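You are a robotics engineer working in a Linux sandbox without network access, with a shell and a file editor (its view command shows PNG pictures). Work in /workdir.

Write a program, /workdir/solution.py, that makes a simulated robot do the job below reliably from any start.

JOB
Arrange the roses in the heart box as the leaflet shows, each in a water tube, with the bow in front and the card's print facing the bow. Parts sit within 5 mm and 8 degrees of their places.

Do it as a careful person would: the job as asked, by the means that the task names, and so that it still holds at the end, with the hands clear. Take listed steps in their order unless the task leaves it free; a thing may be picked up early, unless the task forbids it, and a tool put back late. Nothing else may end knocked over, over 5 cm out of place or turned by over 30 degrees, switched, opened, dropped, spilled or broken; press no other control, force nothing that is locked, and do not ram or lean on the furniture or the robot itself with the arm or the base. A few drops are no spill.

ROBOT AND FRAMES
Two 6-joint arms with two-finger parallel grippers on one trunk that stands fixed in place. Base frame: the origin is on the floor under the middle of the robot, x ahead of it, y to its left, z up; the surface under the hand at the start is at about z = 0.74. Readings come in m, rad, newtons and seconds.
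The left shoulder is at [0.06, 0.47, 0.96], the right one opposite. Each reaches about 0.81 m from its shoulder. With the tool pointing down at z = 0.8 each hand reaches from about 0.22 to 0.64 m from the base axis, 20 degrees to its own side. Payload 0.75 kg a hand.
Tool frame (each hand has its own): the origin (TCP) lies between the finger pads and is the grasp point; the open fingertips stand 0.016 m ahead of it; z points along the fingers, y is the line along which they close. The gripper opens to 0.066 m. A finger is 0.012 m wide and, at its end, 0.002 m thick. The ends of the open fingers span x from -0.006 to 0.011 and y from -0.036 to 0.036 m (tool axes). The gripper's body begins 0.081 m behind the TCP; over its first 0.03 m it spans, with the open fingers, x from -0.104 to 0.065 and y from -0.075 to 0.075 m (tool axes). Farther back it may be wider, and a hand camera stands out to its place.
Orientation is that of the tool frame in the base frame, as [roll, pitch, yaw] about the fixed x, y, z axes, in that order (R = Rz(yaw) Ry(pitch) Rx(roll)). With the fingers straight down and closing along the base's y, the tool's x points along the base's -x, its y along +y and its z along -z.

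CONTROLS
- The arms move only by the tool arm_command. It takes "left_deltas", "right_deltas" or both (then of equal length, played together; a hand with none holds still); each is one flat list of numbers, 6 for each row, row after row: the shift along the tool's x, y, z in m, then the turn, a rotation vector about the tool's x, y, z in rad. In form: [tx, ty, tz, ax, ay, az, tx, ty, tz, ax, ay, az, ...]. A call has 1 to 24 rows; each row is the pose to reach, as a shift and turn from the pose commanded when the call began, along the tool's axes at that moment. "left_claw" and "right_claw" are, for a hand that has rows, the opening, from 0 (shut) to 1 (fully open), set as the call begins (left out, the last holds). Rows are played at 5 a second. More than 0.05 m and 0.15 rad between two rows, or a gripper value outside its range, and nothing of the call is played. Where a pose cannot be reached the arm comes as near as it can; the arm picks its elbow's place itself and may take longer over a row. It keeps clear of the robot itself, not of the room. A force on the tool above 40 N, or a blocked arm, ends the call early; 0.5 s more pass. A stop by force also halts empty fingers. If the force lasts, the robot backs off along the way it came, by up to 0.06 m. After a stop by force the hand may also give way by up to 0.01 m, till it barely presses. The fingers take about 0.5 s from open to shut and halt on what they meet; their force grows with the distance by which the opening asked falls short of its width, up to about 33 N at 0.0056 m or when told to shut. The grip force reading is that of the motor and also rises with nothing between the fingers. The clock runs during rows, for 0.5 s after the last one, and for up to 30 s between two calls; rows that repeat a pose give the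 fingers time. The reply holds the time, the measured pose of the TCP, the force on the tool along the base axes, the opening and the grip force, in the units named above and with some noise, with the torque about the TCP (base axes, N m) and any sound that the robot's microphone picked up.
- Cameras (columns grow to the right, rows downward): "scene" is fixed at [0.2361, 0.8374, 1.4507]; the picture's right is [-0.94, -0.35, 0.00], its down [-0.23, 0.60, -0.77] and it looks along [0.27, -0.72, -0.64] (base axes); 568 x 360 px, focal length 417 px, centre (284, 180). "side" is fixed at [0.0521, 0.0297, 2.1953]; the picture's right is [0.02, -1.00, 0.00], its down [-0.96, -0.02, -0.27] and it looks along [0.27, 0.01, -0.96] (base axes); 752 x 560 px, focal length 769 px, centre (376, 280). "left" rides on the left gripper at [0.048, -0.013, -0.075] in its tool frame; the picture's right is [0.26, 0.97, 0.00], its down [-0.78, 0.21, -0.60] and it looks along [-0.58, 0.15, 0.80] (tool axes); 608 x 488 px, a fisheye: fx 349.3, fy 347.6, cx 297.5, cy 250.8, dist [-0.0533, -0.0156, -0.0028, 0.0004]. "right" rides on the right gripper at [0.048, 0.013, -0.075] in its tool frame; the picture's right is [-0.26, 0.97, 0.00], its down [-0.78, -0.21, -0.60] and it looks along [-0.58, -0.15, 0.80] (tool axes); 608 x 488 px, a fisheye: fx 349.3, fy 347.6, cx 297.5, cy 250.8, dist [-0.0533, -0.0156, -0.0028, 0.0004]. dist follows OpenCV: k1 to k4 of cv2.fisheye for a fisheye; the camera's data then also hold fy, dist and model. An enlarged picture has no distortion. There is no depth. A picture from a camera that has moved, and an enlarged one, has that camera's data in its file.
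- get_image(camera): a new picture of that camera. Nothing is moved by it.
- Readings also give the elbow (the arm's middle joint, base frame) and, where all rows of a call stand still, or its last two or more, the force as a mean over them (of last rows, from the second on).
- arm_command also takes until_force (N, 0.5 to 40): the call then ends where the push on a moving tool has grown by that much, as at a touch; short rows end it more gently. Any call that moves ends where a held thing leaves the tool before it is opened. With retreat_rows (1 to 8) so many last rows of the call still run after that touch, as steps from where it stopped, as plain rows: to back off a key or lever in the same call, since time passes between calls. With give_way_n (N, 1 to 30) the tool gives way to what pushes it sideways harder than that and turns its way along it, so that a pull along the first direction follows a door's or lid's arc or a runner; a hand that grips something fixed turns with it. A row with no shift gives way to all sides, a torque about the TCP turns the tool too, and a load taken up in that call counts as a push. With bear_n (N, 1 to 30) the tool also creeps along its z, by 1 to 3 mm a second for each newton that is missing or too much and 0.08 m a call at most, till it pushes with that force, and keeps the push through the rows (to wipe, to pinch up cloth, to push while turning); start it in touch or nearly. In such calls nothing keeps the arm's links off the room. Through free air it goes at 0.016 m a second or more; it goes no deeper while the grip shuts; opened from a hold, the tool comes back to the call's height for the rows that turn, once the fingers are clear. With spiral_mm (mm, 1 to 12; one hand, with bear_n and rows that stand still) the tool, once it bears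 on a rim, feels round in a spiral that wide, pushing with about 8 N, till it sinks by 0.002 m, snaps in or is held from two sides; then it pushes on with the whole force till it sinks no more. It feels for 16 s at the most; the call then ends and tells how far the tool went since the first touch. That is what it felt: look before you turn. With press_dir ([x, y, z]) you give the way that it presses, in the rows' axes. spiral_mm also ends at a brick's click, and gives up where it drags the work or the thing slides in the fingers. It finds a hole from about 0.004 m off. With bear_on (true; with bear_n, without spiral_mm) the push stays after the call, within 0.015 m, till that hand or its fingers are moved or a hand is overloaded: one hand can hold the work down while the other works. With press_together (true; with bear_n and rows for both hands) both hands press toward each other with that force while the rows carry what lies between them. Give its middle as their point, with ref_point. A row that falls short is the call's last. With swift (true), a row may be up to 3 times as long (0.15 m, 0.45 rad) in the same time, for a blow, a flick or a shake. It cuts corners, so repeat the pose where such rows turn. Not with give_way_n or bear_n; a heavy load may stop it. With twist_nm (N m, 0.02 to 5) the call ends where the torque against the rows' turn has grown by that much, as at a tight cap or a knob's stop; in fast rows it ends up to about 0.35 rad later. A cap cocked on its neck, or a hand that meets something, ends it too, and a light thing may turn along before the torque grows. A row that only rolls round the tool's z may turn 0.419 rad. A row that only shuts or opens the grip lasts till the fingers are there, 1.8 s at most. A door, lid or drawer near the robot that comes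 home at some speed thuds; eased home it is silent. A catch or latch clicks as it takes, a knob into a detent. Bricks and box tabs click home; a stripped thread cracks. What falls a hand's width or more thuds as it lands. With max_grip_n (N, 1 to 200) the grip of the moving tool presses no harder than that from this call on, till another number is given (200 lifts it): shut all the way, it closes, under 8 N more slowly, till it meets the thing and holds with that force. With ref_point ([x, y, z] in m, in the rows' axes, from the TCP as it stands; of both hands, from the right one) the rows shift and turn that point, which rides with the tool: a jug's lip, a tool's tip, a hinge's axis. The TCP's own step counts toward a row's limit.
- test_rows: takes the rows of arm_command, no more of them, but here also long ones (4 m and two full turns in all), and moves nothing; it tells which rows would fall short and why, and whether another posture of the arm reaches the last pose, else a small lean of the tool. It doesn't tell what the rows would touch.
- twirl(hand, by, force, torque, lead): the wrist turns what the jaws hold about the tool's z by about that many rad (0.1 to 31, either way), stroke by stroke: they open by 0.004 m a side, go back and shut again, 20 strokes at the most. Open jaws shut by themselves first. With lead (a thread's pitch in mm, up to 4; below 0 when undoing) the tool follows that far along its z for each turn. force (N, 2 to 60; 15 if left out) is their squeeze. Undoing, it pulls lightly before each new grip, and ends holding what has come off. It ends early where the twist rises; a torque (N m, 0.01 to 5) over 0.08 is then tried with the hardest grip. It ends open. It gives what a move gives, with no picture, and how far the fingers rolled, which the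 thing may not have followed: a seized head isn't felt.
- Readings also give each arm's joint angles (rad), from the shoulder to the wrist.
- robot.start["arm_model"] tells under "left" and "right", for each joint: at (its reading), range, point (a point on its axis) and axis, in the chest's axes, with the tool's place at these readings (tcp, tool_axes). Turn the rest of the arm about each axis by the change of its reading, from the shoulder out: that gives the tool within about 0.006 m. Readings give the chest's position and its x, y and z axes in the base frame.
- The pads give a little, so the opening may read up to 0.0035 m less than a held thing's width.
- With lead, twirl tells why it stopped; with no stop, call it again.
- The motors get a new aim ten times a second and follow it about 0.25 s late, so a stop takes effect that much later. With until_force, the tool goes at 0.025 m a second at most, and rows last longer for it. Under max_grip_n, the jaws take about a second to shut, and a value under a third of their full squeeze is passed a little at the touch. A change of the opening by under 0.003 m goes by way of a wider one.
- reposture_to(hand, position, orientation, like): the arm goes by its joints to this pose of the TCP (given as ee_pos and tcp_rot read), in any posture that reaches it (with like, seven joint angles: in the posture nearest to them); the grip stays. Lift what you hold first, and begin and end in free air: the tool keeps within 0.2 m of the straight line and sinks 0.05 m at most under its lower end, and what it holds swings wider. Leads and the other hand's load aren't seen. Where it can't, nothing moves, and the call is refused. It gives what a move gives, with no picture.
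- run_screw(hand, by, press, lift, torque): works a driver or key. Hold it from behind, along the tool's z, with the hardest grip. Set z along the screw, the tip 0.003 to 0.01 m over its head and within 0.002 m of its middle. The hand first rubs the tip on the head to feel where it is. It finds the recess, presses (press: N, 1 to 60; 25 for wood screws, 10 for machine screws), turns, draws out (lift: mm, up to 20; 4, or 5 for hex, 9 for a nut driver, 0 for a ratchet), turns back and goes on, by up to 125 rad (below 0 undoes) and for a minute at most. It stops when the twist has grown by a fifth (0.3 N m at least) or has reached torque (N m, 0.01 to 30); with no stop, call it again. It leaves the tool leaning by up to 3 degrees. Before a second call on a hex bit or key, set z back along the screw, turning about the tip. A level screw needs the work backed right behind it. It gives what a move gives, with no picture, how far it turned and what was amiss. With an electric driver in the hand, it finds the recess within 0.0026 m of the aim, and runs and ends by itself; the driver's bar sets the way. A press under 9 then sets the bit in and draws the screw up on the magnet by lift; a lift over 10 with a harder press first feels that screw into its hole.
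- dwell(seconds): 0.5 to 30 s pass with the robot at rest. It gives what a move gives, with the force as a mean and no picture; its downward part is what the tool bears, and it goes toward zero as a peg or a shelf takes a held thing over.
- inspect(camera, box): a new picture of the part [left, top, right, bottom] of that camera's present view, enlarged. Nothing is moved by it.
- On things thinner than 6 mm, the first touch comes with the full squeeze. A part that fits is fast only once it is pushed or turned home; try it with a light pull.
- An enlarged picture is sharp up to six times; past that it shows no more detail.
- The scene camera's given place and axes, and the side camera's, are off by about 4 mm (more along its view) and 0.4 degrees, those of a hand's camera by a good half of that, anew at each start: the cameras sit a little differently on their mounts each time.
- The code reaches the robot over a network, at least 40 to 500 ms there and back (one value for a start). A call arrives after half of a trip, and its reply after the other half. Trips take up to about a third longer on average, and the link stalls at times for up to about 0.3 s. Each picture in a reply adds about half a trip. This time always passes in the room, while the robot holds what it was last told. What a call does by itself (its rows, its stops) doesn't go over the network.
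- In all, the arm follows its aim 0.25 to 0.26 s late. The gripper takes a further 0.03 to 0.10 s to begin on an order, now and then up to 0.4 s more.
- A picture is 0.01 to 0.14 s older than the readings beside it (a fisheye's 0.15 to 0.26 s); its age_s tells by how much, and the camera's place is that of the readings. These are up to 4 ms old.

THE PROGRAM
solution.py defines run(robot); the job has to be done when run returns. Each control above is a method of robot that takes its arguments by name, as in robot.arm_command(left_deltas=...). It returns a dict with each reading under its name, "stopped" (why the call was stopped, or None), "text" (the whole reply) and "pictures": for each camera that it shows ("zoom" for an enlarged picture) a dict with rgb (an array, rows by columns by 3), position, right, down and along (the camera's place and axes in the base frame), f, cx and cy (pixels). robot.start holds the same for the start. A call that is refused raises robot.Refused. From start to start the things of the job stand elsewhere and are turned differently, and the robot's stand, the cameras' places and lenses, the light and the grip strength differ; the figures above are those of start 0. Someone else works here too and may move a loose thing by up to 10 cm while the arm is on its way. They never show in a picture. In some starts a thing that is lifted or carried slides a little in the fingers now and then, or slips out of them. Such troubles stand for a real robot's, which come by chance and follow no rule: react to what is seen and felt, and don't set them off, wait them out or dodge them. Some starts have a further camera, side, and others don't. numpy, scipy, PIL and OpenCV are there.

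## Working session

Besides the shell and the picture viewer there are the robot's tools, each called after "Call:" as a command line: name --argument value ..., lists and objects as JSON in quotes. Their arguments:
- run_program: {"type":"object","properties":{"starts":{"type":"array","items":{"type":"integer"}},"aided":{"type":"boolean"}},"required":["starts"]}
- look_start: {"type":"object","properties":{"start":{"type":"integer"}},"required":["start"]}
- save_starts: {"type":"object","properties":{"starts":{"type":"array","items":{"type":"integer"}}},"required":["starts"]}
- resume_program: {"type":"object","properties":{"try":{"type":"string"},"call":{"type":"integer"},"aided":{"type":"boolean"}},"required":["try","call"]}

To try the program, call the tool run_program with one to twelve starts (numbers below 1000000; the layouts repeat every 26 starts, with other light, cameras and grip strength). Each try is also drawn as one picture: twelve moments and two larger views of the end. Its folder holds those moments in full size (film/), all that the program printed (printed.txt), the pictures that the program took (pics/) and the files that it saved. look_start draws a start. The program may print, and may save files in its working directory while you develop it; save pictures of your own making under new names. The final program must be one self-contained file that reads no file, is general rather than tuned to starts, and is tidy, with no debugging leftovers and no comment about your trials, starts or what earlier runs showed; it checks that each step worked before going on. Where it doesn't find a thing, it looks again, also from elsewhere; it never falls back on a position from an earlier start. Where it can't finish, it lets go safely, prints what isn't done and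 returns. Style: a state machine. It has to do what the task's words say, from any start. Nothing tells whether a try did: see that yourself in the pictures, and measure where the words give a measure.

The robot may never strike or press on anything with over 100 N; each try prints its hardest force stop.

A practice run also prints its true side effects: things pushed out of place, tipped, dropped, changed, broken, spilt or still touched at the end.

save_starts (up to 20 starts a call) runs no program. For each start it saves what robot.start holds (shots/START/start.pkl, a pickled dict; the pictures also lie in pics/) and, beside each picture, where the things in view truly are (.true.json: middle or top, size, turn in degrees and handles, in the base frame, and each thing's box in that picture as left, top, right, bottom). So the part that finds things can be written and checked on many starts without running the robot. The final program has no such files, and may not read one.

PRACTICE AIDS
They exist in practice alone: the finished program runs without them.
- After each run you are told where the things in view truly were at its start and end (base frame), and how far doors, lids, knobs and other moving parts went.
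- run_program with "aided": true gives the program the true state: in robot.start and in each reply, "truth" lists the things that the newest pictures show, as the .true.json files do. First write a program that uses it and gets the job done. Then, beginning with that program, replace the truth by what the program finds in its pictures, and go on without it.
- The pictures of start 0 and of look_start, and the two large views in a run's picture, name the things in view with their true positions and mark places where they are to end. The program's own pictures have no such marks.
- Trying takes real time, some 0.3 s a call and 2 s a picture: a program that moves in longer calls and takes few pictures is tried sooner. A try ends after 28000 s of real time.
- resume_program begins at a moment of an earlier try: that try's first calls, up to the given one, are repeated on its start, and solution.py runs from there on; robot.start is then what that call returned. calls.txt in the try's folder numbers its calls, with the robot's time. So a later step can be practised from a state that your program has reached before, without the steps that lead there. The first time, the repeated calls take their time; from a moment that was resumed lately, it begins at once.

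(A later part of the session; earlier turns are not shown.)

```bash
cd /workdir; cat src/a_geometry.py src/a_parts.py
```

```text
from collections import Counter, namedtuple
from dataclasses import dataclass
from functools import cached_property
from itertools import chain, product
from typing import Callable

import numpy as np
import cv2
from scipy import ndimage
from scipy.optimize import least_squares
from scipy.spatial.transform import Rotation

MM = 1e-3
DEG = np.pi / 180
TABLE = 0.74
UP = np.array([0.0, 0.0, 1.0])
inv = np.linalg.inv
norm = np.linalg.norm


class Trouble(Exception):
    """A step did not come off."""


# ---------------------------------------------------------------- poses

def frame(shift=(0, 0, 0), turn=(0, 0, 0)):
    pose = np.eye(4)
    pose[:3, :3] = cv2.Rodrigues(np.array(turn, float))[0]
    pose[:3, 3] = shift
    return pose


def twist(pose):
    return np.r_[pose[:3, 3], Rotation.from_matrix(pose[:3, :3]).as_rotvec()]


def flat(x, y, yaw=0.0, z=TABLE):
    return frame((x, y, z), (0, 0, yaw))


def carry(pose, points):
    return np.asarray(points) @ pose[:3, :3].T + pose[:3, 3]


def shifted(pose, shift):
    return frame(shift) @ pose


def at_height(pose, z):
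    return shifted(pose, UP * (z - pose[2, 3]))


def raised(pose, height):
    return pose @ frame(UP * height)


def spun(pose, angle):
    return pose @ frame(turn=UP * angle)


def heading(vector):
    return np.arctan2(vector[1], vector[0])


def wrap(angle, period=2 * np.pi):
    return (angle + period / 2) % period - period / 2


def unit(vector):
    return vector / (norm(vector, axis=-1, keepdims=True) + 1e-12)


def swing(start, end):
    """The smallest turn that takes one direction to another."""
    axis = np.cross(start, end)
    return unit(axis) * np.arctan2(norm(axis), np.dot(start, end))


def tool_pose(point, yaw=0.0, tilt=0.0):
    """Fingers down, the camera facing `yaw`, the fingertips swung that way by `tilt`."""
    return frame(point, (0, 0, yaw)) @ frame(turn=(0, np.pi - tilt, 0))


def level(pose, z=TABLE):
    return flat(*pose[:2, 3], heading(pose[:, 0]), z)
# ---------------------------------------------------------------- the shapes of the parts

def circle(radius, z, centre=(0, 0), count=24):
    angle = np.arange(count) * 2 * np.pi / count
    return np.column_stack([centre[0] + radius * np.cos(angle), centre[1] + radius * np.sin(angle), np.full(count, z)])


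def cylinder(radius, low, high, centre=(0, 0)):
    return np.vstack([circle(radius, low, centre), circle(radius, high, centre)])


def rectangle(half_x, half_y, z):
    return np.array([[half_x, half_y, z], [-half_x, half_y, z], [-half_x, -half_y, z], [half_x, -half_y, z]])


def block(half_x, half_y, low, high):
    return np.vstack([rectangle(half_x, half_y, low), rectangle(half_x, half_y, high)])


def heart(radius, z, spacing=6 * MM):
    """A heart's outline about the middle socket; x runs from the point to the cleft."""
    angle = np.linspace(-np.arcsin(LOBE[1] / radius), 135 * DEG, 40)
    lobe = np.column_stack([LOBE[0] + radius * np.cos(angle), LOBE[1] + radius * np.sin(angle), np.full(40, z)])
    point = [LOBE[0] - LOBE[1] - radius * np.sqrt(2), 0, z]
    return resample(np.vstack([lobe, point, lobe[:0:-1] * [1, -1, 1]]), spacing)


def finger_solids(gap):
    """Slices of both fingers, in the tool's frame."""
    cuts = [np.array([[x * MM, gap / 2 + y * MM, z * MM] for x in across for y in through]) for z, across, through in FINGER]
    return [np.vstack(pair) * [1, side, 1] for side in (1, -1) for pair in zip(cuts, cuts[1:])]


def tube_solids(foot, hidden=0.0):
    """A tube from `hidden` above its foot up."""
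    body = cylinder(7.6 * MM, max(hidden, 5 * MM), 65 * MM)
    return [np.vstack([circle(5 * MM, hidden), body]) + foot, cylinder(9.65 * MM, 65 * MM, 75 * MM) + foot]


def stick_solid(length, hidden=0.0):
    """A pick's pointed stick, hanging from the origin."""
    return np.vstack([rectangle(MM, MM, hidden - length), block(3 * MM, 3 * MM, max(hidden, 5 * MM) - length, 0)])


def stalk_solid(tip, hidden=0.0):
    return np.vstack([circle(1.5 * MM, hidden), cylinder(3 * MM, max(hidden, 5 * MM), 77 * MM)]) + tip


def bloom_solid(tip, margin=0.0):
    return np.vstack([circle(radius * MM + margin, z * MM) for z, radius in BLOOM]) + tip


FINGER = [(15, (-2, 9), (-0.5, 2)), (-20, (-13.5, 16), (3, 17)), (-45, (-23, 21), (5, 29)), (-56, (-28, 28), (6, 35)),
          (-75, (-28, 28), (6, 38))]
FINGER_LINES = [((6.5, 32.77, 14.5), (-0.5, 32.63, 14.1), 8), ((9.4, 35.72, 12.3), (15.84, 49.85, -20), 16),
                ((-1.77, 32.89, 11.3), (-20.55, 38.25, -40), 20)]
GRIPPER = np.array([[x, side * y, z] for x, y in ((-104, 23), (-40, 75), (40, 75), (70, 35)) for side in (1, -1) for z in (-75, -115)]) * MM
DECK_FRONT, DECK_TOP = 0.183, 0.833  # of the deck on which the arms stand
BLOOM = [(79, 4), (89, 14), (113, 25), (116, 25), (123, 12)]
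LOBE = np.array([0.9, 46.8]) * MM
SOCKETS = np.array([[0, 0, 0], [-1, -1, 0], [-1, 1, 0], [1, -1, 0], [1, 1, 0], [0, -2, 0], [0, 2, 0], [-2, 0, 0]]) * 38.89 * MM
CLEFT_SOCKET, POINT_SOCKET = np.array([[32.5, 0, 54], [-119.5, 0, 54]]) * MM
BOX_FLOOR, SOCKET_RIM, CAP_TOP, BOX_RIM = 4 * MM, 44 * MM, 82 * MM, 86 * MM
TUBE_RACK = np.array([47, 95, 28]) * MM
TUBE_HOLES = np.array([[x, y, 8] for x in (-24, 24) for y in (72, 24, -24, -72)]) * MM
ROSE_RACK = np.array([101, 101, 48]) * MM
ROSE_HOLES = np.array([[x, y, 8] for x in (-80, 0, 80) for y in (-80, 0, 80)]) * MM
PICK_BLOCK = np.array([21.5, 61.5, 38]) * MM
BOW_HOLE, HOLDER_HOLE = np.array([[0, -40, 10], [0, 40, 10]]) * MM
CARD_BLOCK = np.array([30, 18, 20]) * MM
CARD_SOLID, CARD_MIDDLE = block(37.5 * MM, 0.6 * MM, -25 * MM, 25 * MM), 33 * MM
CLIP = np.vstack([rectangle(3 * MM, 14 * MM, -10 * MM), rectangle(4.1 * MM, 14 * MM, 10 * MM)])
BOW_KNOT = np.vstack([block(6.7 * MM, 6.7 * MM, -9 * MM, 0), rectangle(4 * MM, 4 * MM, 3.5 * MM)])
BOW_LOOP = np.array([[x, side * y, z] for x, y in ((6, 1.3), (20, 6.7), (26, 6.8), (30, 5.5), (31.8, 2))
                     for side in (1, -1) for z in (x / 30 - 9.7, 0.43 * x - 1)]) * MM
```

```bash
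cd /workdir; cat src/b_arm.py src/b_vision.py
```

```text
# ---------------------------------------------------------------- an arm

class Arm:
    """One arm with its camera. Poses are true ones: the joints' zero errors are taken out."""

    UPPER, CROOK, FORE, HAND = 0.3, 0.0595, 0.3, 0.1998
    STRETCH = 0.59
    SPAN = 66 * MM

    def __init__(self, robot, name):
        self.robot, self.name = robot, name
        self.shoulder = np.add(robot.start["chest position"], robot.start["arm_model"][name]["point"][1])
        self.senses = np.array([-1, 1, 1, -1, 1, -1] if name == "left" else [1] * 6)
        self.note(robot.start)
        self.command = self.read
        self.zero = np.zeros(6)
        self.trim = np.zeros(6)
        self.camera = robot.start["pictures"][name]
        self.mount = self.given_mount = inv(self.read) @ camera_pose(self.camera)
        self.gains = np.ones(3)
        self.knows_fingers = False

    def note(self, reply):
        self.read = frame(reply[self.name + "_ee_pos"], Rotation.from_euler("xyz", reply[self.name + "_tcp_rot"]).as_rotvec())
        self.gap = reply[self.name + "_finger_gap"]

    def joints(self, pose):
        wrist = self.wrist(pose)
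        upper, crook = np.hypot(self.UPPER, self.CROOK), np.arctan2(self.CROOK, self.UPPER)
        bend = np.arccos(np.clip((wrist @ wrist - upper ** 2 - self.FORE ** 2) / (2 * upper * self.FORE), -1, 1))
        lift = np.arctan2(norm(wrist[:2]), wrist[2]) - np.arctan2(self.FORE * np.sin(bend), upper + self.FORE * np.cos(bend))
        forearm = Rotation.from_euler("ZY", [heading(wrist), lift + bend])
        return np.r_[heading(wrist), lift - crook, bend + crook, (forearm.inv() * Rotation.from_matrix(pose[:3, :3])).as_euler("ZYZ")]

    def forward(self, q):
        return (frame(self.shoulder, (0, 0, q[0])) @ frame(turn=(0, q[1], 0)) @ frame((self.CROOK, 0, self.UPPER), (0, q[2], 0))
                @ frame((0, 0, self.FORE), (0, 0, q[3])) @ frame(turn=(0, q[4], 0)) @ frame((0, 0, self.HAND), (0, 0, q[5])))

    def wrist(self, pose):
        return pose[:3, 3] - self.HAND * pose[:3, 2] - self.shoulder

    def corrected(self, read):
        return self.forward(self.joints(read) + self.zero)

    @property
    def pose(self):
        return self.corrected(self.read)

    def bearing(self, point):
        return heading(point[:2] - self.shoulder[:2])

    def reaches(self, pose):
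        return norm(self.wrist(pose)) <= self.STRETCH and self.joints(pose)[1] < 1.19

    def leaned(self, pose, angle, about=None):
        """The pose with the wrist leaning toward the shoulder."""
        about = pose[:3, 3] if about is None else about
        return frame(about, unit(np.cross(about - self.shoulder, UP)) * angle) @ shifted(pose, -about)

    def within_reach(self, pose):
        for _ in range(60):
            if not self.reaches(pose):
                pose = self.leaned(pose, DEG)
        return pose

    def line(self, start, end, speed, ease):
        """Poses along a straight line, with the wrist turning the way that its joints allow."""
        first, last = self.joints(start), self.joints(end)
        length = norm((end - start)[:3, 3])
        turn = max(abs(last - first)[3:].max(), norm(twist(inv(start) @ end)[3:]))
        marks = list(np.linspace(0, 1, int(max(length / (0.2 * speed), turn / 0.13)) + 2)[1:])
        span = max(length, 0.2 * turn)
        if ease and span / len(marks) > 8 * MM:
            marks.insert(-1, 1 - 3 * MM / span)
        for mark in marks:
            pose, straight = self.forward(first + mark * (last - first)), start + mark * (end - start)
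            pose = frame(turn=swing(pose[:3, 2], straight[:3, 2])) @ pose
            pose[:3, 3] = straight[:3, 3]
            yield pose

    def play(self, poses, **options):
        """Sends poses as rows."""
        fine = []
        for start, end in zip([self.command] + poses, poses):
            step = twist(inv(start) @ end)
            count = int(max(norm(step[:3]) / 0.048, norm(step[3:]) / 0.145)) + 1
            fine += [start @ frame(step[:3] * k / count, step[3:] * k / count) for k in range(1, count + 1)]
        for first in range(0, len(fine), 24):
            batch = fine[first:first + 24]
            rows = np.ravel([twist(inv(self.command) @ pose) for pose in batch]).tolist()
            reply = self.robot.arm_command(**{self.name + "_deltas": rows}, **options)
            self.note(reply)
            self.command = batch[-1]
            if reply["stopped"] or "out of reach" in reply["text"]:
                self.command = self.read
                raise Trouble(f"the {self.name} arm stopped: {reply['stopped'] or 'out of reach'}")

    def regain(self):
        """In free air, gives the arm its usual posture and a command that is known exactly."""
        pose = self.command = self.within_reach(self.read)
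        self.note(self.robot.reposture_to(hand=self.name, position=pose[:3, 3].tolist(),
                                          orientation=Rotation.from_matrix(pose[:3, :3]).as_euler("xyz").tolist(),
                                          like=np.insert(self.joints(pose) * self.senses, 2, 0).tolist()))
        self.trim[:] = 0

    def lags(self, q):
        """How far the joints rest behind their command, by sag and friction, after turning back and after turning on."""
        reach, slope = norm(self.wrist(self.forward(q))[:2]), q[1] + q[2]
        sag = [0, 4.8 - 52 * reach, -8 * np.sin(slope), 11.5 * np.sin(slope) * np.sin(q[3]) * np.sin(q[4]),
               -11.5 * (np.cos(slope) * np.sin(q[4]) + np.sin(slope) * np.cos(q[3]) * np.cos(q[4])), 0]
        return (sag + np.outer([-1, 1], [2.6, 0.6 + 31 * reach, 6.5, 2.8, 3, 2.9])) * 1e-3 + self.trim

    def move(self, *targets, speed=0.22, free=True, **options):
        """Goes through the targets, leading each joint by its lag; in free air it learns what is left of that nearby."""
        path = [self.pose]
        for target in targets:
            path += self.line(path[-1], target, speed, target is targets[-1])
        self.trim *= np.exp(-norm((path[-1] - path[0])[:3, 3]) / 0.1)
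        aim, rest, way, poses = self.joints(self.command), self.joints(self.read), np.zeros(6), []
        for pose in path[1:]:
            goal = self.joints(pose) - self.zero
            lags = self.lags(goal)
            moves = (abs(goal - rest) > 1e-3) | ((goal - rest) * way > 0)
            way, rest = np.where(moves, np.sign(goal - rest), way), np.where(moves, goal, rest)
            aim = np.where(moves, goal + np.where(way > 0, lags[1], lags[0]), np.clip(aim, *(rest + lags)))
            poses.append(self.forward(aim))
        self.play(poses, **options)
        if free:
            self.trim = np.clip(self.trim + 0.4 * abs(way) * (rest - self.joints(self.read)), -0.01, 0.01)

    def settle(self, target, tolerance=1.3 * MM):
        for _ in range(4):
            if norm((self.pose - target)[:3, 3] * [1, 1, 0.7]) > tolerance:
                self.move(target, speed=0.03)

    def opening(self, gap):
        return {self.name + "_claw": min(gap / self.SPAN, 1.0)}

    def grip(self, gap, rows=3, **options):
        self.play([self.command] * rows, **self.opening(gap), **options)

    def look(self, points=None, margin=15 * MM):
        """The camera's picture, or an enlarged one of some points."""
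        if points is None:
            return View(self, self.robot.get_image(camera=self.name)["pictures"][self.name])
        whole = View(self, self.camera, self.read)
        pixels = whole.project(np.array(points))
        half = np.clip(np.ptp(pixels, axis=0).max() / 2 + margin * whole.scale(np.mean(points, 0)), 45, 240)
        centre = np.clip((pixels.min(0) + pixels.max(0)) / 2, half, whole.size - half)
        box = [int(edge) for edge in np.r_[centre - half, centre + half]]
        return View(self, self.robot.inspect(camera=self.name, box=box)["pictures"]["zoom"])
# ---------------------------------------------------------------- pictures

class View:
    """A picture of a hand's camera, placed by that arm's present calibration."""

    def __init__(self, arm, picture, read=None):
        self.arm, self.gap, self.picture, self.raw = arm, arm.gap, picture, picture["rgb"]
        self.read = camera_pose(picture) @ inv(arm.given_mount) if read is None else read
        self.focal = np.array([picture["f"], picture.get("fy", picture["f"])])
        self.centre = np.array([picture["cx"], picture["cy"]]) - 0.5
        self.lens = picture["dist"] if picture.get("model") == "fisheye" else None
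        self.size = np.array(self.raw.shape[1::-1])
        self.tool = self.arm.corrected(self.read)
        self.pose = self.tool @ self.arm.mount
        self.eye = self.pose[:3, 3]

    def again(self):
        """The same picture under the arm's newest calibration."""
        view = View(self.arm, self.picture)
        view.gap = self.gap
        return view

    def bend(self, angle):
        return 1 + sum(k * angle ** (2 * i + 2) for i, k in enumerate(self.lens))

    def project(self, points):
        local = (points - self.eye) @ self.pose[:3, :3]
        if self.lens is None:
            return local[..., :2] / np.maximum(local[..., 2:], MM) * self.focal + self.centre
        radius = norm(local[..., :2], axis=-1, keepdims=True) + 1e-12
        angle = np.minimum(np.arctan2(radius, local[..., 2:]), 1.4)
        return local[..., :2] * (angle * self.bend(angle) / radius) * self.focal + self.centre

    def rays(self, pixels):
        plane = (np.asarray(pixels, float) - self.centre) / self.focal
        if self.lens is not None:
            angle = radius = np.clip(norm(plane, axis=-1, keepdims=True), 1e-9, 1.15)
            for _ in range(12):
                angle = radius / self.bend(angle)
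            plane = unit(plane) * np.tan(angle)
        return unit(np.concatenate([plane, np.ones_like(plane[..., :1])], -1)) @ self.pose[:3, :3].T

    def on_level(self, pixels, z):
        rays = self.rays(pixels)
        return self.eye + rays * (z - self.eye[2]) / np.minimum(rays[..., 2:], -0.02)

    def scale(self, point):
        """Pixels to the metre at a point."""
        return self.focal[0] / norm(point - self.eye)

    def cover(self, solids):
        """The pixels that convex solids cover."""
        mask = np.zeros(self.raw.shape[:2], np.uint8)
        for solid in solids:
            pixels = np.clip(self.project(solid), -9e3, 9e3).round().astype(np.int32)
            cv2.fillConvexPoly(mask, cv2.convexHull(pixels), 1)
        return mask

    @cached_property
    def clear(self):
        """1 where neither a finger nor the lens's rim hides the room."""
        hidden = self.cover(carry(self.tool, part) for part in finger_solids(self.gap))
        if self.lens is not None:
            rows, columns = np.indices(hidden.shape)
            hidden[np.hypot(columns - self.centre[0], rows - self.centre[1]) > 0.93 * self.focal[0]] = 1
        return 1 - cv2.dilate(hidden, disc(3 if self.arm.knows_fingers else 14)).astype(np.float32)

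    @cached_property
    def rgb(self):
        return cv2.GaussianBlur(self.raw * self.arm.gains.astype(np.float32), (0, 0), 0.7)

    def blend(self, *weights):
        return self.rgb @ np.float32(weights) / (self.rgb.sum(2) + 45)

    @cached_property
    def colour(self):
        return np.log(self.rgb + 20)

    @cached_property
    def light(self):
        return np.log(self.rgb.mean(2) + 20)

    @cached_property
    def green(self):
        return np.clip(np.minimum(self.blend(-6, 6, 0), self.blend(0, 12, -12)), 0, 1)

    @cached_property
    def leafy(self):
        """Nearness to the yellowish green of a stalk; above 0 on it."""
        rgb = cv2.GaussianBlur(self.rgb, (0, 0), 1.3) + 6
        return np.clip(0.45 - 5 * norm(rgb / rgb.sum(2, keepdims=True) - np.float32([0.335, 0.435, 0.23]), axis=2), -0.15, 0.3)

    @cached_property
    def gold(self):
        return np.clip(np.minimum(self.blend(-12, 21, -9), self.blend(8, -3, -5)), 0, 1)

    @cached_property
    def rosy(self):
        return np.clip(np.minimum(self.blend(7, -15, 8), self.blend(10, -10, 0)), 0, 1)

    @cached_property
    def warm(self):
        return np.clip(self.blend(5, 0, -5), 0, 1)

    @cached_property
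    def yellow(self):
        return self.blend(0, 5, -5)


def camera_pose(picture):
    axes = np.array([picture["right"], picture["down"], picture["along"]]).T
    return frame(picture["position"], Rotation.from_matrix(axes).as_rotvec())


def disc(radius):
    reach = int(radius)
    return (np.hypot(*np.mgrid[-reach:reach + 1, -reach:reach + 1]) <= radius).astype(np.uint8)


def sample(image, pixels, outside=cv2.BORDER_CONSTANT):
    spots = np.float32(pixels)
    if spots.ndim == 2:
        return sample(image, spots[:, None], outside)[:, 0] if len(spots) else np.zeros(0)
    return cv2.remap(image, spots, None, cv2.INTER_LINEAR, borderMode=outside)


class Plan:
    """A square of the table as seen from straight above: rows along x, columns along y."""

    def __init__(self, centre, half, step, reach=np.inf):
        self.step = step
        ticks = np.arange(-half, half + step / 2, step)
        self.xy = np.dstack(np.meshgrid(centre[0] + ticks, centre[1] + ticks, indexing="ij"))
        self.beyond = norm(self.xy - centre[:2], axis=2) > reach

    def level(self, view, image, z):
        """The image laid on the level z, and where that is in sight."""
        pixels = view.project(np.dstack([self.xy, np.full(self.xy.shape[:2], z)]))
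        return sample(image, pixels, cv2.BORDER_REPLICATE), sample(view.clear, pixels)

    def mean(self, image, outer, inner=0.0):
        """Means over a disc or ring about each cell."""
        reach = int(outer / self.step) + 1
        radius = np.hypot(*np.mgrid[-reach:reach + 1, -reach:reach + 1])
        kernel = np.clip(outer / self.step - radius + 0.5, 0, 1)
        if inner:
            kernel -= np.clip(inner / self.step - radius + 0.5, 0, 1)
        return cv2.filter2D(image, -1, np.float32(kernel / kernel.sum()))

    def contrast(self, image, seen, limit):
        """How far each cell stands out from what is round it."""
        around = self.mean(image * seen, 18 * MM) / (self.mean(seen, 18 * MM) + 1e-3)
        return self.mean(np.clip(image - around, -limit, limit) * seen, 3 * MM)

    def footprint(self, view, image, height):
        """Where an upright block may stand whose colour the image marks: from -0.5 (not) to 0.5."""
        levels = [self.level(view, image, TABLE + z) for z in (0, height)]
        return self.mean(np.min([np.clip(2 * value - 0.9, -0.5, 0.5) * seen for value, seen in levels], 0), 3 * MM)

    def search(self, layers, yaws):
        """Where a pattern scores best. A layer is a score map and the pattern's points on it."""
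        best = (-np.inf, None)
        size = len(self.xy)
        rim = int(max(norm(points[:, :2], axis=1).max() for _, points in layers) / self.step) + 2
        padded = [np.pad(score, rim) for score, _ in layers]
        for yaw in yaws:
            total = np.float32(-1e3) * self.beyond
            for score, (_, points) in zip(padded, layers):
                for i, j in (carry(flat(0, 0, yaw), points)[:, :2] / self.step).round().astype(int) + rim:
                    total += score[i:i + size, j:j + size]
            if total.max() > best[0]:
                best = total.max(), flat(*self.xy.reshape(-1, 2)[total.argmax()], yaw)
        return best[0] / sum(len(points) for _, points in layers), best[1]


# ---------------------------------------------------------------- fitting shapes to edges

Edges = namedtuple("Edges", "view image points normals")
Fit = namedtuple("Fit", "pose support count information")


def loop_edges(view, image, pose, loop):
    """The edge points of a closed curve, inside which the image is high."""
    pixels = view.project(carry(pose, loop))
    along = unit(np.roll(pixels, -1, 0) - np.roll(pixels, 1, 0))
    normals = along[:, ::-1] * [1, -1]
    return Edges(view, image, loop, normals * np.sign(np.sum(normals * (pixels - pixels.mean(0)))))


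def line_edges(view, image, pose, start, end, count):
    points = np.linspace(start, end, count)
    along = unit(np.gradient(view.project(carry(pose, points)), axis=0))
    return Edges(view, image, points, along[:, ::-1] * [1, -1])


def outline_edges(view, image, pose, solids, spacing=2 * MM):
    """The silhouette of a body made of convex solids, inside which the image is high."""
    eye = carry(inv(pose), view.eye)
    facing = frame(turn=swing(UP, unit(np.vstack(solids).mean(0) - eye)))[:3, :3]

    def picture(points):
        local = (points - eye) @ facing
        return np.float32(1e3 * local[:, :2] / local[:, 2:])

    hulls = [solid[cv2.convexHull(picture(solid), returnPoints=False)[:, 0]] for solid in solids]
    parts = []
    for hull in hulls:
        edges = loop_edges(view, image, pose, resample(hull, spacing))
        for other in (picture(other) for other in hulls if other is not hull):
            edges = only(edges, [cv2.pointPolygonTest(other, spot, True) < -3 for spot in picture(edges.points).tolist()])
        parts.append(edges)
    return Edges(view, image, np.vstack([e.points for e in parts]), np.vstack([e.normals for e in parts]))


def resample(loop, spacing):
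    loop = np.vstack([loop, loop[:1]])
    length = np.r_[0, np.cumsum(norm(np.diff(loop, axis=0), axis=1))]
    marks = np.linspace(0, length[-1], max(8, int(length[-1] / spacing)), endpoint=False)
    return np.column_stack([np.interp(marks, length, column) for column in loop.T])


def only(edges, keep):
    keep = np.array(keep, bool)
    return edges._replace(points=edges.points[keep], normals=edges.normals[keep])


def unhidden(edges, pose, hidden):
    return only(edges, sample(np.float32(hidden), edges.view.project(carry(pose, edges.points))) < 0.1)


def match_edges(edges, pose, reach, behind_fingers):
    """Looks across each edge point for the steepest fall of the image; gives the pixel and a weight."""
    view = edges.view
    pixels = view.project(carry(pose, edges.points))
    keep = np.all((pixels > 3) & (pixels < view.size - 4), axis=1)
    if behind_fingers:
        keep &= sample(view.clear, pixels) > 0.9
    edges, pixels = only(edges, keep), pixels[keep]
    if not keep.any():
        return edges, pixels, np.zeros(0)
    grain = np.sqrt(view.focal[0] / 350)
    count = int(max(2 * reach * view.scale(carry(pose, edges.points.mean(0))) / grain, 3)) + 4
    steps = np.arange(-count, count + 1) * grain / 2
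    values = sample(edges.image, pixels[:, None] + edges.normals[:, None] * steps[:, None], cv2.BORDER_REPLICATE)
    fall = -2 * ndimage.gaussian_filter1d(values, 1.5, axis=1, order=1, mode="nearest")
    if fall.ndim == 3:
        fall = norm(fall, axis=2)
    peak = (fall[:, 3:-3] >= fall[:, 2:-4]) & (fall[:, 3:-3] > fall[:, 4:-2])
    best = 3 + np.argmax(peak * (np.sqrt(np.maximum(fall, 0)) * (1 - 0.5 * abs(steps / steps[-1])))[:, 3:-3], axis=1)
    rows = np.arange(len(best))
    before, top, after = (fall[rows, best + k] for k in (-1, 0, 1))
    between = np.clip((after - before) / (2 * (2 * top - before - after) + 1e-9), -0.5, 0.5)
    found = pixels + edges.normals * (steps[best] + between * grain / 2)[:, None]
    return edges, found, np.clip(top / 0.04 - 0.25, 0, 1) * peak[rows, best - 3]


def fit_shape(shape, guess, slack, reaches=(5 * MM, 3 * MM, 1.5 * MM), behind_fingers=True):
    """Moves a pose till the edges shape(pose) lie on those of the pictures.

    slack is how far the guess may be off, as shifts and turns in its own axes.
    """
    slack = np.array(slack, float)
    free = np.flatnonzero(slack)
    state = np.zeros(6)
    support, count, information = 0.0, 0, np.zeros((6, 6))

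    def posed(state):
        return guess @ frame(state[:3], state[3:])

    for reach in reaches:
        matches = [match_edges(edges, posed(state), reach, behind_fingers) for edges in shape(posed(state))]
        matches = [match for match in matches if len(match[2])]
        if not matches:
            return Fit(guess, 0.0, 0, information)
        strength = np.concatenate([weights for _, _, weights in matches])
        pixel = np.concatenate([np.full(len(w), 1 / e.view.scale(carry(guess, e.points.mean(0)))) for e, _, w in matches])

        def misses(state):
            pose = posed(state)
            return pixel * np.concatenate([np.sum((e.view.project(carry(pose, e.points)) - found) * e.normals, 1)
                                           for e, found, _ in matches])

        noise = np.hypot(pixel, 0.3 * MM)
        for width in (1.0, 0.5, 0.25, 0.2):
            miss = misses(state)
            slope = np.column_stack([(misses(state + 1e-5 * np.eye(6)[k]) - miss) / 1e-5 for k in free])
            weights = strength / (1 + (miss / np.maximum(width * reach, 0.7 * pixel)) ** 2) ** 2 / noise ** 2
            information[np.ix_(free, free)] = slope.T @ (slope * weights[:, None])
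            state[free] -= np.linalg.solve(information[np.ix_(free, free)] + np.diag(slack[free] ** -2),
                                           slope.T @ (weights * miss) + state[free] / slack[free] ** 2)
        support, count = np.mean(strength * (abs(misses(state)) < 1.5 * noise)), len(strength)
    return Fit(posed(state), support, count, information)


def best_fit(shape, guesses, slack, **options):
    """The best supported fit from several guesses; a plainly good one ends the search."""
    fits = []
    for guess in guesses:
        fits.append(fit_shape(shape, guess, slack, **options))
        if fits[-1].support > 0.85:
            break
    return max(fits, key=lambda fit: fit.support * np.sqrt(fit.count))


def around(pose, step):
    return [pose] + [pose @ frame(shift) for shift in circle(step, 0, count=6)]
```

```bash
cd /workdir; cat src/c_find.py src/c_small.py src/d_calibrate.py
```

```text
# ---------------------------------------------------------------- what the things on the table look like

LOOSE = np.r_[[20 * MM] * 3, [4 * DEG] * 3]
ON_TABLE = np.r_[10 * MM, 10 * MM, 2 * MM, 0, 0, 4 * DEG]
WIDE = np.array([7, 5, 3, 1.5]) * MM


def finger_edges(view, image, pose):
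    return [line_edges(view, image, pose, np.multiply(start, mirror), np.multiply(end, mirror), count)
            for start, end, count in FINGER_LINES for mirror in ([MM, MM, MM], [MM, -MM, MM])]


def visible(edges, pose, solids):
    """The edges that the solids do not hide."""
    hidden = edges[0].view.cover(carry(pose, solid) for solid in solids)
    return [unhidden(part, pose, hidden) for part in edges]


def wood_edges(view, pose, size, load):
    outline = outline_edges(view, view.warm, pose, [block(size[0], size[1], 0, size[2])], size.max() / 15)
    return visible([outline], pose, load)


def full_rack_edges(view, pose):
    tubes = [solid for hole in TUBE_HOLES for solid in tube_solids(hole, 20 * MM)]
    return [outline_edges(view, view.green, pose, tubes, 4 * MM)] + rack_edges(view, pose)


def rack_edges(view, pose):
    return wood_edges(view, pose, TUBE_RACK, [cylinder(12 * MM, 20 * MM, 77 * MM) + hole for hole in TUBE_HOLES])


def rose_rack_edges(view, pose):
    return wood_edges(view, pose, ROSE_RACK, [bloom_solid(hole, 4 * MM) for hole in ROSE_HOLES])


def pick_block_edges(view, pose):
    load = [block(10 * MM, 36 * MM, 85 * MM, 115 * MM) + BOW_HOLE, block(6 * MM, 17 * MM, 125 * MM, 150 * MM) + HOLDER_HOLE]
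    return wood_edges(view, pose, PICK_BLOCK, load)


def card_block_edges(view, pose):
    card = outline_edges(view, view.colour, pose, [CARD_SOLID + UP * CARD_MIDDLE], 3 * MM)
    return wood_edges(view, pose, CARD_BLOCK, [block(39 * MM, 2 * MM, 15 * MM, 60 * MM)]) + [only(card, card.points[:, 2] > CARD_BLOCK[2])]


def socket_edges(view, pose):
    return [loop_edges(view, -view.light, pose, circle(7.95 * MM, 37.8 * MM, socket, 16)) for socket in SOCKETS]


def insert_edges(view, pose):
    plate = loop_edges(view, view.light, pose, heart(65.5 * MM, 3 * MM, 4 * MM))
    return socket_edges(view, pose) + visible([plate], pose, [cylinder(13 * MM, 0, 42 * MM, socket) for socket in SOCKETS])


def box_edges(view, pose):
    """The rim: its inner edge where the wall's outside faces the camera, else its outer edge."""
    edges = []
    for radius, side in ((67.3 * MM, 1), (70.3 * MM, -1)):
        rim = heart(radius, BOX_RIM, 4 * MM)
        outward = np.cross(unit(np.roll(rim, -1, 0) - np.roll(rim, 1, 0)), UP)
        facing = np.sum(outward * unit(carry(inv(pose), view.eye) - rim), 1)
        edges.append(only(loop_edges(view, -view.light, pose, rim), side * facing > 0.03))
    return edges


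def wood_layers(plan, view, size):
    wood = plan.footprint(view, view.warm, size[2])
    return [(sign * wood, resample(rectangle(*(size[:2] - sign * 5 * MM), 0), size[:2].sum() / 8)) for sign in (1, -1)]


def spot_full_rack(view, plan):
    layers = []
    for height in (45 * MM, 60 * MM, 77 * MM):
        green = np.prod(plan.level(view, view.green, TABLE + height), 0)
        layers.append((plan.mean(green, 6 * MM) - plan.mean(green, 22 * MM, 12 * MM), TUBE_HOLES))
    return [plan.search(layers, np.arange(-90, 90, 3) * DEG)]


def spot_rack(view, plan):
    return [plan.search(wood_layers(plan, view, TUBE_RACK), np.arange(-90, 90, 3) * DEG)]


def spot_rose_rack(view, plan):
    return [plan.search(wood_layers(plan, view, ROSE_RACK), np.arange(-45, 45, 2) * DEG)]


def spot_pick_block(view, plan):
    layers = wood_layers(plan, view, PICK_BLOCK)
    for hole, height in ((BOW_HOLE, 113 * MM), (HOLDER_HOLE, 145 * MM)):
        gold = plan.mean(np.prod(plan.level(view, view.gold, TABLE + height), 0), 4 * MM)
        layers.append((2 * np.minimum(gold, 0.4), hole + np.outer([-1, 0, 1], [0, 9 * MM, 0])))
    return [plan.search(layers, np.arange(0, 360, 4) * DEG)]


def spot_card_block(view, plan):
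    return [plan.search(wood_layers(plan, view, CARD_BLOCK), np.arange(first, first + 45, 5) * DEG) for first in range(-180, 0, 45)]


def spot_insert(view, plan):
    light, seen = plan.level(view, view.light, TABLE + 39 * MM)
    holes = np.clip(plan.mean(light, 14 * MM, 9 * MM) - plan.mean(light, 6 * MM), -0.2, 0.3) * (plan.mean(seen, 14 * MM) > 0.95)
    white = plan.contrast(*plan.level(view, view.light, TABLE + 3 * MM), 0.1)
    layers = [(3 * holes, SOCKETS), (white, heart(60 * MM, 0, 18 * MM)), (-white, heart(71 * MM, 0, 20 * MM))]
    return [plan.search(layers, np.arange(first, first + 90, 4) * DEG) for first in range(0, 360, 90)]


def spot_box(view, plan):
    white = plan.contrast(*plan.level(view, view.light, TABLE + BOX_RIM), 0.15)
    return [plan.search([(-white, heart(62 * MM, 0, 18 * MM)), (white, heart(76 * MM, 0, 20 * MM))], np.arange(0, 360, 4) * DEG)]


Sight = namedtuple("Sight", "spot edges middle distance score")
SIGHTS = {
    "tubes": Sight(spot_full_rack, full_rack_edges, (0, 0, 0.04), 0.28, 0.3),
    "tube rack": Sight(spot_rack, rack_edges, (0, 0, 0.03), 0.30, 0.2),
    "rose rack": Sight(spot_rose_rack, rose_rack_edges, (0, 0, 0.08), 0.38, 0.2),
    "pick block": Sight(spot_pick_block, pick_block_edges, (0, 0, 0.08), 0.30, 0.3),
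    "card block": Sight(spot_card_block, card_block_edges, (0, 0, 0.03), 0.28, 0.25),
    "insert": Sight(spot_insert, insert_edges, (-0.03, 0, 0.02), 0.32, 0.08),
    "box": Sight(spot_box, box_edges, (-0.03, 0, 0.08), 0.33, 0.06),
}


def recognise(view, name, slack=ON_TABLE, near=None):
    """The best fit of a thing in a picture, or None."""
    sight = SIGHTS[name]
    plan = Plan(view.on_level(view.centre * [1, 0.7], TABLE), 0.27, 3 * MM) if near is None else Plan(near, 0.27, 3 * MM, 0.14)
    fits = [fit_shape(lambda pose: sight.edges(view, pose), guess, slack, WIDE)
            for score, guess in sight.spot(view, plan) if score > sight.score]
    return max((fit for fit in fits if fit.support > 0.55 and fit.count > 30), key=lambda fit: fit.support, default=None)
# ---------------------------------------------------------------- the parts that the fingers take

@dataclass(eq=False)
class Part:
    """A part's frame has z up its length; `edges` gives its outline from some height above its tip up."""
    name: str
    length: float  # from the origin down to the tip
    top: float  # from the origin up
    width: float  # between the fingers
    body: list = None
    edges: Callable = None
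    play: tuple = None  # how far it may sit off in the fingers, in mm and degrees
    rest: tuple = None  # and how far in its place
    ahead: float = 4 * MM  # of the tool's origin, where it is gripped
    lean: float = 15 * DEG
    force: float = 25

    @property
    def opening(self):
        return self.width + 19 * MM

    def grasp(self, turn=0.0, lean=None, point=(0, 0, 0)):
        """The tool's pose in the part's frame."""
        return tool_pose(point, turn, self.lean if lean is None else lean) @ frame((-2.5 * MM, 0, -self.ahead))

    def ends(self, pose, hidden=0.0):
        return carry(pose, [UP * self.top, UP * (hidden - self.length)])

    def pointed_edges(self, view, pose, hidden):
        """The outline with its lower end counted several times, since only that shows a swing toward the camera."""
        outline, *others = self.edges(view, pose, hidden)
        down = unit(np.diff(view.project(self.ends(pose)), axis=0)[0])
        end = only(outline, (outline.normals @ down > 0.5) & (outline.points[:, 2] < hidden - self.length + 6 * MM))
        return [outline] + others + [end] * (len(outline.points) // (2 * len(end.points) + 1))


def slack(*sizes):
    """Three shifts in mm and three turns in degrees."""
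    return np.multiply(sizes, [MM] * 3 + [DEG] * 3)


def tube_edges(view, pose, hidden):
    top = loop_edges(view, view.colour, pose, circle(9.65 * MM, 75 * MM - TUBE.length))
    return [outline_edges(view, view.green, pose, tube_solids(-UP * TUBE.length, hidden), 1.5 * MM), top]


def stalk_edges(view, pose, hidden):
    outline = outline_edges(view, view.leafy, pose, [stalk_solid(-UP * ROSE.length, hidden)], MM)
    return visible([outline], pose, [bloom_solid(-UP * ROSE.length, 3 * MM)])


def holder_edges(view, pose, hidden):
    return [outline_edges(view, view.yellow, pose, [stick_solid(HOLDER.length, hidden), CLIP], 1.5 * MM)]


def bow_edges(view, pose, hidden):
    """The loops of a bow that stands in a hole, else its stick."""
    if hidden > 15 * MM:
        outline = outline_edges(view, view.yellow, pose, [BOW_KNOT, BOW_LOOP, BOW_LOOP * [-1, 1, 1]], MM)
        return [only(outline, abs(outline.points[:, 0]) > -2 * outline.points[:, 2])]
    outline = outline_edges(view, view.yellow, pose, [stick_solid(BOW.length, hidden)], 1.2 * MM)
    return visible([outline], pose, [block(36 * MM, 9 * MM, -11 * MM, 9 * MM), block(20 * MM, 7 * MM, -30 * MM, 0)])


def card_edges(view, pose, hidden):
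    outline = outline_edges(view, view.colour, pose, [CARD_SOLID], 1.5 * MM)
    return [only(outline, outline.points[:, 2] > hidden - CARD.length - MM)]


INSERT = Part("insert", 33 * MM, 7 * MM, 23 * MM, ahead=6 * MM, force=200)
STAND = Part("card block", 14 * MM, 44 * MM, 35 * MM, ahead=9 * MM)
TUBE = Part("tube", 69 * MM, 6 * MM, 18 * MM, tube_solids(-UP * 69 * MM), tube_edges,
            play=(0, 0.5, 2, 1.5, 4, 0), rest=(0, 1, 5, 0.5, 0, 0), ahead=3 * MM)
HOLDER = Part("card holder", 135 * MM, 10 * MM, 27 * MM, [stick_solid(135 * MM), CLIP], holder_edges,
              play=(0, 0.5, 2, 1.5, 4, 2), rest=(0, 1, 5, 0.5, 0, 3), ahead=5 * MM)
BOW = Part("bow", 103 * MM, 3 * MM, 13 * MM, [stick_solid(103 * MM)], bow_edges,
           play=(0, 0.3, 0, 1.5, 4, 0), rest=(1, 0, 5, 0, 0.5, 3), ahead=6 * MM, lean=22 * DEG)
ROSE = Part("rose", 109 * MM, 14 * MM, 45 * MM, [stalk_solid(-UP * 109 * MM), bloom_solid(-UP * 109 * MM, 2 * MM)], stalk_edges,
            play=(0, 1.5, 0, 4, 5, 0), lean=18 * DEG, force=8)
CARD = Part("card", 25 * MM, 25 * MM, 1.3 * MM, [CARD_SOLID], card_edges, play=(1, 0.3, 1, 1, 3, 1), rest=(4, 0, 5, 0, 5, 3))


# A mouth's frame has its origin in the middle of its rim.

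def socket_mouth(view, pose):
    return [loop_edges(view, -view.light, pose, circle(8 * MM, -2.5 * MM, count=40))]


def square_mouth(view, pose):
    hole = loop_edges(view, -view.light, pose, resample(rectangle(3.3 * MM, 3.3 * MM, -2 * MM), 0.6 * MM))
    return [hole, loop_edges(view, view.colour, pose, resample(rectangle(6.25 * MM, 6.25 * MM, 0), 2.5 * MM))]


def rack_mouth(view, pose):
    return [loop_edges(view, -view.light, pose, circle(8.5 * MM, 0, count=60))]


def cap_mouth(view, pose):
    outline = outline_edges(view, view.green, pose, tube_solids(-UP * 75 * MM, 50 * MM), 1.5 * MM)
    return [only(outline, outline.points[:, 2] > -24 * MM), loop_edges(view, -view.light, pose, circle(3.4 * MM, -4 * MM, count=16))]


def clip_mouth(view, pose):
    return [outline_edges(view, view.yellow, pose, [CLIP[:, [1, 0, 2]] - UP * 10 * MM], MM)]


# How a part goes into a mouth: how far above it is steered, how deep it is let go, how deep it comes to rest,
# and how far aside the tool waits, so that the part does not hide the mouth.
Seat = namedtuple("Seat", "edges hover release depth aside", defaults=[(-6 * MM, 0, 0)])
SOCKET = Seat(socket_mouth, 28 * MM, 18 * MM, 37 * MM)
SQUARE = Seat(square_mouth, 18 * MM, 25 * MM, 47 * MM)
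CAP = Seat(cap_mouth, 25 * MM, 57 * MM, 69 * MM)
RACK_HOLE = Seat(rack_mouth, 25 * MM, 19 * MM, 20 * MM)
SLOT = Seat(clip_mouth, 30 * MM, 16 * MM, 16 * MM, (16 * MM, 12 * MM, 0))


def find_mouth(view, mouth, seat, screens):
    """Fits a mouth of which some solids hide a part; None if it is not there."""
    hidden = cv2.dilate(view.cover(screens), disc(4))
    fit = best_fit(lambda pose: [unhidden(edges, pose, hidden) for edges in seat.edges(view, pose)], around(mouth, 7 * MM), slack(4, 4, 0, 0, 0, 0))
    return fit.pose if fit.support > 0.55 and fit.count >= 20 else None


def leaning(mouth, lean=39 * DEG):
    """A rose at rest in a hole of the tube rack; the mouth's x lies along the diagonal in which it settles."""
    return raised(mouth @ frame((6.3 * MM, 0, 0), (0, lean, 0)), ROSE.length - 15.5 * MM / np.sin(lean))


def find_lean(view, mouth):
    """How far the rose in a hole of the tube rack leans, seen from aside; None if it is not there."""
    above = ROSE.length - 25 * MM
    fit = best_fit(lambda pivot: [edges._replace(points=edges.points + UP * above) for edges in stalk_edges(view, raised(pivot, above), 27 * MM)],
                   [mouth @ frame((6.3 * MM, 0, 0), (0, lean * DEG, 0)) for lean in (39, 47, 31, 55)], slack(0.5, 0.5, 0, 0, 6, 0))
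    return np.arccos(fit.pose[2, 2]) if fit.support > 0.55 else None


def tints(view, points):
    """For each colour of a rose, the share of the points that are seen to have it."""
    pixels = view.project(points)
    pixels = pixels[sample(view.clear, pixels) > 0.9]
    if len(pixels) < 0.6 * len(points):
        return Counter()
    red, green, blue = sample(view.rgb, pixels).T + 5
    rosy = sample(view.rosy, pixels)
    return Counter(red=np.mean((rosy > 0.5) & (green < 0.42 * red)), pink=np.mean((rosy > 0.2) & (green >= 0.42 * red)),
                   white=np.mean((rosy < 0.2) & (blue > 0.72 * red) & (red > 0.85 * green)), stalk=np.mean(sample(view.leafy, pixels) > 0.08))


def patch(radius, z):
    return np.vstack([circle(radius * size, z) for size in (0.4, 0.75, 1)])


def shows_rose(view, rose, colour, hidden):
    """Whether a close picture shows a bloom of that colour, and no bare hole under it."""
    foot = tints(view, carry(rose, patch(7 * MM, hidden - ROSE.length)))
    return tints(view, carry(rose, patch(18 * MM, 7 * MM)))[colour] > 0.55 and (not foot or sum(foot.values()) > 0.12)


def shows_print(view, card):
    spots = np.array([[x, 0, z] for x in range(-28, 29) for z in range(-6, 16)]) * MM
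    return np.mean(sample(view.rosy, view.project(carry(card, spots))) > 0.3) > 0.05
# ---------------------------------------------------------------- calibration

def learn_camera(arm, views):
    """Takes the colour cast from the grey of the table, and the camera's seat from where it shows the fingers."""
    pixels = np.vstack([view.raw[view.clear > 0][::9] for view in views]) + 1.0
    casts = np.log(pixels.mean(1, keepdims=True) / pixels)[(pixels.min(1) > 50) & (pixels.max(1) < 245)]
    cast = np.median(casts, 0)
    for _ in range(8):
        cast = np.average(casts, 0, np.exp(-(norm(casts - cast, axis=1) / 0.05) ** 2) + 1e-9)
    arm.gains = np.exp(cast)
    stack = np.array([view.colour for view in views])
    still, view = np.dstack([stack.mean(0), stack.std(0).sum(2)]), views[0]
    fits = [fit_shape(lambda pose: finger_edges(view, still, pose), view.tool @ frame((x * MM, 0, z * MM)), [2.5 * MM] * 3 + [0] * 3,
                      np.array([4, 3, 2, 1]) * MM, behind_fingers=False) for x in (0, -3, 3) for z in (0, -4, 4)]
    best = max(fits, key=lambda fit: fit.support - 10 * norm((fit.pose - view.tool)[:3, 3]))
    arm.mount, arm.knows_fingers = inv(best.pose) @ view.pose, True
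    return best.support


def learn_joints(arms, sightings):
    """Finds the joints' zero errors with which all sightings of a thing agree and put it flat on the table.

    A sighting is the thing's name, the view, and the thing's pose in the tool's frame. Gives the worst miss.
    """
    guesses = {name: level(view.tool @ local) for name, view, local in sightings}
    spread = np.tile([1.2, 0.6, 0.8, 3, 2, 3], len(arms)) * DEG
    middle = frame(UP * 40 * MM)

    def misses(state):
        for arm, zero in zip(arms, state[:len(spread)].reshape(-1, 6)):
            arm.zero = zero.copy()
        moves = dict(zip(guesses, state[len(spread):].reshape(-1, 3)))
        return np.array([twist(inv(guesses[name] @ flat(*moves[name], 0) @ middle) @ view.arm.corrected(view.read) @ local @ middle)
                         for name, view, local in sightings]) / [0.5 * MM, 0.5 * MM, 0.7 * MM, 0.4 * DEG, 0.4 * DEG, 0.2 * DEG]

    state = np.zeros(len(spread) + 3 * len(guesses))
    for loss in ("linear", "soft_l1"):
        state = least_squares(lambda state: np.r_[misses(state).ravel(), state[:len(spread)] / spread], state,
                              loss=loss, f_scale=2.0, x_scale=0.01, max_nfev=30, ftol=1e-4).x
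    return misses(state)
```

```bash
cd /workdir; cat src/e_hand.py
```

```text
# ---------------------------------------------------------------- taking and seating parts

class Hand(Arm):
    """An arm that takes parts and seats them, steering by its camera."""

    CLEAR = TABLE + 0.175

    def __init__(self, robot, name):
        self.part = self.hold = None
        super().__init__(robot, name)

    @property
    def held(self):
        return self.pose @ self.hold

    def strain(self, pose):
        """How awkward a pose is; over 1 it should not be used."""
        q = self.joints(pose)
        x, _, z = carry(pose, GRIPPER).T
        room = np.minimum(np.maximum(x - DECK_FRONT, z - DECK_TOP), z - TABLE).min()
        limits = [(norm(self.wrist(pose)) - self.STRETCH) * 100, (abs(q[5]) - 2.75) * 8, (abs(q[3]) - 1.7) * 3, (0.55 - q[4]) * 4,
                  (q[4] - 2.0) * 10, (q[1] - 1.15) * 20, (15 * MM - room) * 100]
        return np.maximum(limits, 0).sum() + 0.02 * q[5] ** 2 + 0.3 * (1 + pose[2, 2])

    def easiest_grasp(self, part, poses, turns, leans, point=(0, 0, 0)):
        """The grasp with the least strain at all the part's poses."""
        grasps = [part.grasp(turn * DEG, lean * DEG, point) for turn, lean in product(turns, leans)]
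        return min(grasps, key=lambda grasp: sum(self.strain(pose @ grasp) for pose in poses))

    def easiest_turn(self, pose, grasp, turns):
        """The least strain with which a round part is held, and the turn about its axis that gives it."""
        return min((self.strain(spun(pose, turn * DEG) @ grasp), turn * DEG) for turn in turns)

    def facing(self, point):
        return flat(*point[:2], self.bearing(point), point[2])

    def note(self, reply):
        super().note(reply)
        if self.part and (self.gap < self.part.width / 2 - MM or "left the tool" in str(reply["stopped"])):
            lost, self.part, self.command = self.part, None, self.read
            raise Trouble(f"the {lost.name} left the fingers")

    def clear_of(self, *poses):
        """Poses above those that are too low to travel at."""
        floor = self.CLEAR + (self.part.length if self.part else 15 * MM)
        return [self.within_reach(at_height(pose, floor)) for pose in poses if pose[2, 3] < floor - 3 * MM]

    def travel(self, target, **options):
        """Goes up, across above everything on the table, and down to the target."""
        self.move(*self.clear_of(self.pose, target), self.within_reach(target), **options)

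    def park(self):
        side = np.sign(self.shoulder[1])
        place = tool_pose((0.36, 0.38 * side, 1.03), -0.3 * side)
        if norm((self.pose - place)[:3, 3]) > 0.04:
            self.travel(place)

    def withdraw(self):
        """Rises from wherever a step broke off; empty fingers open first."""
        if not self.part:
            self.grip(self.gap + 12 * MM)
        for pose in self.clear_of(self.pose):
            self.move(pose, speed=0.08, free=False)
        self.regain()

    def standoff(self, distance):
        """The tool's pose about a point that the camera sees between the open fingers, or clear of what they hold."""
        seat = self.given_mount[:3, 3]
        return frame(-seat - distance * unit(np.array([45 if self.part else 15, 0, 15]) * MM - seat))

    def vantage(self, point, distance, turn=0.0, tilt=0.0):
        poses = [tool_pose(point, self.bearing(point) + turn, tilt + more * DEG) @ self.standoff(distance) for more in range(0, 42, 2)]
        return next((pose for pose in poses if self.reaches(pose)), poses[-1])

    def view_of(self, point, distance, turn=0.0, tilt=0.0, margin=None):
        self.travel(self.vantage(point, distance, turn, tilt), **({} if self.part else self.opening(self.SPAN)))
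        return self.look([point], margin) if margin else self.look()

    def approach(self, part, pose, grasp):
        self.travel(raised(pose, 35 * MM) @ grasp, **self.opening(max(part.opening, 40 * MM)))

    def examine(self, part, pose, hidden):
        """Fits a part that stands in a hole, in a close picture."""
        view = self.look(part.ends(pose, hidden), 40 * MM)
        fit = best_fit(lambda pose: part.edges(view, pose, hidden), around(pose, 7 * MM), slack(4, 4, 0, 0.5, 0.5, part.rest[5]))
        if fit.support < 0.55:
            raise Trouble(f"the {part.name} is not where it should be")
        return fit.pose

    def height_over(self, part, home, hidden):
        """How far a part stands above its place, in a close picture; None if it is not there."""
        view = self.look(part.ends(raised(home, 10 * MM), hidden), 40 * MM)
        fit = best_fit(lambda pose: part.edges(view, pose, hidden - (pose - home)[2, 3]),
                       [raised(home, rise) for rise in np.arange(0, hidden - 5 * MM, 7 * MM)], slack(*part.rest))
        return (fit.pose - home)[2, 3] if fit.support > 0.5 else None

    def take(self, part, pose, grasp, draw):
        """Comes down on a part, grips it and draws it out."""
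        self.move(raised(pose, 22 * MM) @ grasp, pose @ grasp, speed=0.06, **self.opening(part.opening))
        self.close_on(part, pose, grasp)
        self.move(self.within_reach(raised(pose, draw) @ grasp), speed=0.06, free=False)

    def close_on(self, part, pose, grasp):
        self.settle(pose @ grasp, 1.2 * MM)
        self.grip(0, 6, max_grip_n=part.force)
        if abs(self.gap - part.width) > max(0.22 * part.width, 3 * MM):
            self.grip(part.opening)
            raise Trouble(f"the fingers missed the {part.name}")
        self.part, self.hold = part, inv(self.pose) @ pose
        self.hold[1, 3] = 0

    def bring(self, *poses, **options):
        """Moves the held part through poses; gives how far it stays short of the last, along its axis."""
        self.move(*[pose @ inv(self.hold) for pose in poses], **options)
        return (inv(poses[-1]) @ self.held)[2, 3]

    def swings(self, widest):
        """The held part as it may have swung between the fingers."""
        return [self.held @ frame(turn=(0, angle * DEG, 0)) for angle in sorted(range(-widest, widest + 1, 3), key=abs)]

    def fit_held(self, view, hidden):
        return best_fit(lambda pose: self.part.pointed_edges(view, pose, hidden), self.swings(30), slack(*self.part.play))

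    @property
    def sees_tip(self):
        return carry(self.hold, -UP * self.part.length)[0] < 50 * MM

    def sight(self, mouth, seat, screens):
        """Measures the held part and the mouth below it in one picture."""
        part = self.part
        view = self.look(np.vstack([carry(self.held, part.body[0]), mouth[:3, 3]]), 20 * MM)
        held = self.fit_held(view, 0)
        if held.support < 0.5:
            raise Trouble(f"the {part.name} sits wrong in the fingers")
        self.hold = inv(view.tool) @ held.pose
        screens = [carry(held.pose, solid) for solid in part.body] + [solid for solid in screens if solid[:, 2].max() > mouth[2, 3]]
        return find_mouth(view, mouth, seat, screens)

    def enter(self, mouth, seat, screens=(), slant=np.eye(4)):
        """Steers the held part's tip into a mouth; gives the mouth as seen."""
        length, dip = self.part.length, 12 * MM

        def hover(mouth):
            return raised(mouth @ slant, length + seat.hover) @ inv(self.hold) @ frame(seat.aside)

        self.travel(hover(mouth))
        for attempt in range(4):
            if attempt:
                self.move(shifted(self.pose, UP * seat.hover), self.within_reach(hover(mouth)), speed=0.06)
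            seen = self.sight(mouth, seat, screens) if self.sees_tip else mouth
            if seen is None:
                continue
            mouth, rim = seen, raised(seen @ slant, length)
            if norm(carry((hover(mouth) - self.pose) @ self.hold, -UP * length)) > 12 * MM:
                continue
            self.bring(raised(rim, 11 * MM), raised(rim, 5 * MM), speed=0.05)
            self.settle(raised(rim, 5 * MM) @ inv(self.hold))
            if self.bring(raised(rim, -dip), speed=0.025, free=False) < 6 * MM and (not self.sees_tip or self.is_in(mouth)):
                return mouth
        raise Trouble(f"the {self.part.name} does not go in")

    def is_in(self, mouth):
        """Whether the held part is seen to end in a mouth, and not beside it."""
        hidden = self.part.length + carry(inv(self.held), mouth[:3, 3])[2]
        view = self.look(self.part.ends(self.held), 30 * MM)
        end = self.part.ends(self.fit_held(view, hidden - 3 * MM).pose, hidden)[1]
        return norm(view.on_level(view.project(end), mouth[2, 3]) - mouth[:3, 3]) < 5.5 * MM

    def let_go(self, gap, way):
        self.part = None
        self.grip(gap, 4)
        self.move(self.within_reach(shifted(self.pose, way)), speed=0.08)

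    def seat(self, mouth, seat, screens=(), slant=np.eye(4)):
        """Puts the held part into a mouth and lets go; gives the mouth as seen."""
        mouth = self.enter(mouth, seat, screens, slant)
        self.bring(raised(mouth @ slant, self.part.length - seat.release), speed=0.04, free=False)
        self.let_go(self.gap + 13 * MM, (mouth @ slant)[:3, 2] * 35 * MM)
        return mouth

    def press(self, part, home, rise):
        """Pushes a part that stands proud home with the shut fingertips."""
        down = home @ tool_pose(UP * (part.top - 4 * MM), 0, 10 * DEG) @ frame((-3.5 * MM, 0, -15 * MM))
        self.travel(shifted(down, UP * (rise + 15 * MM)), **self.opening(0))
        self.move(down, speed=0.02, free=False)
```

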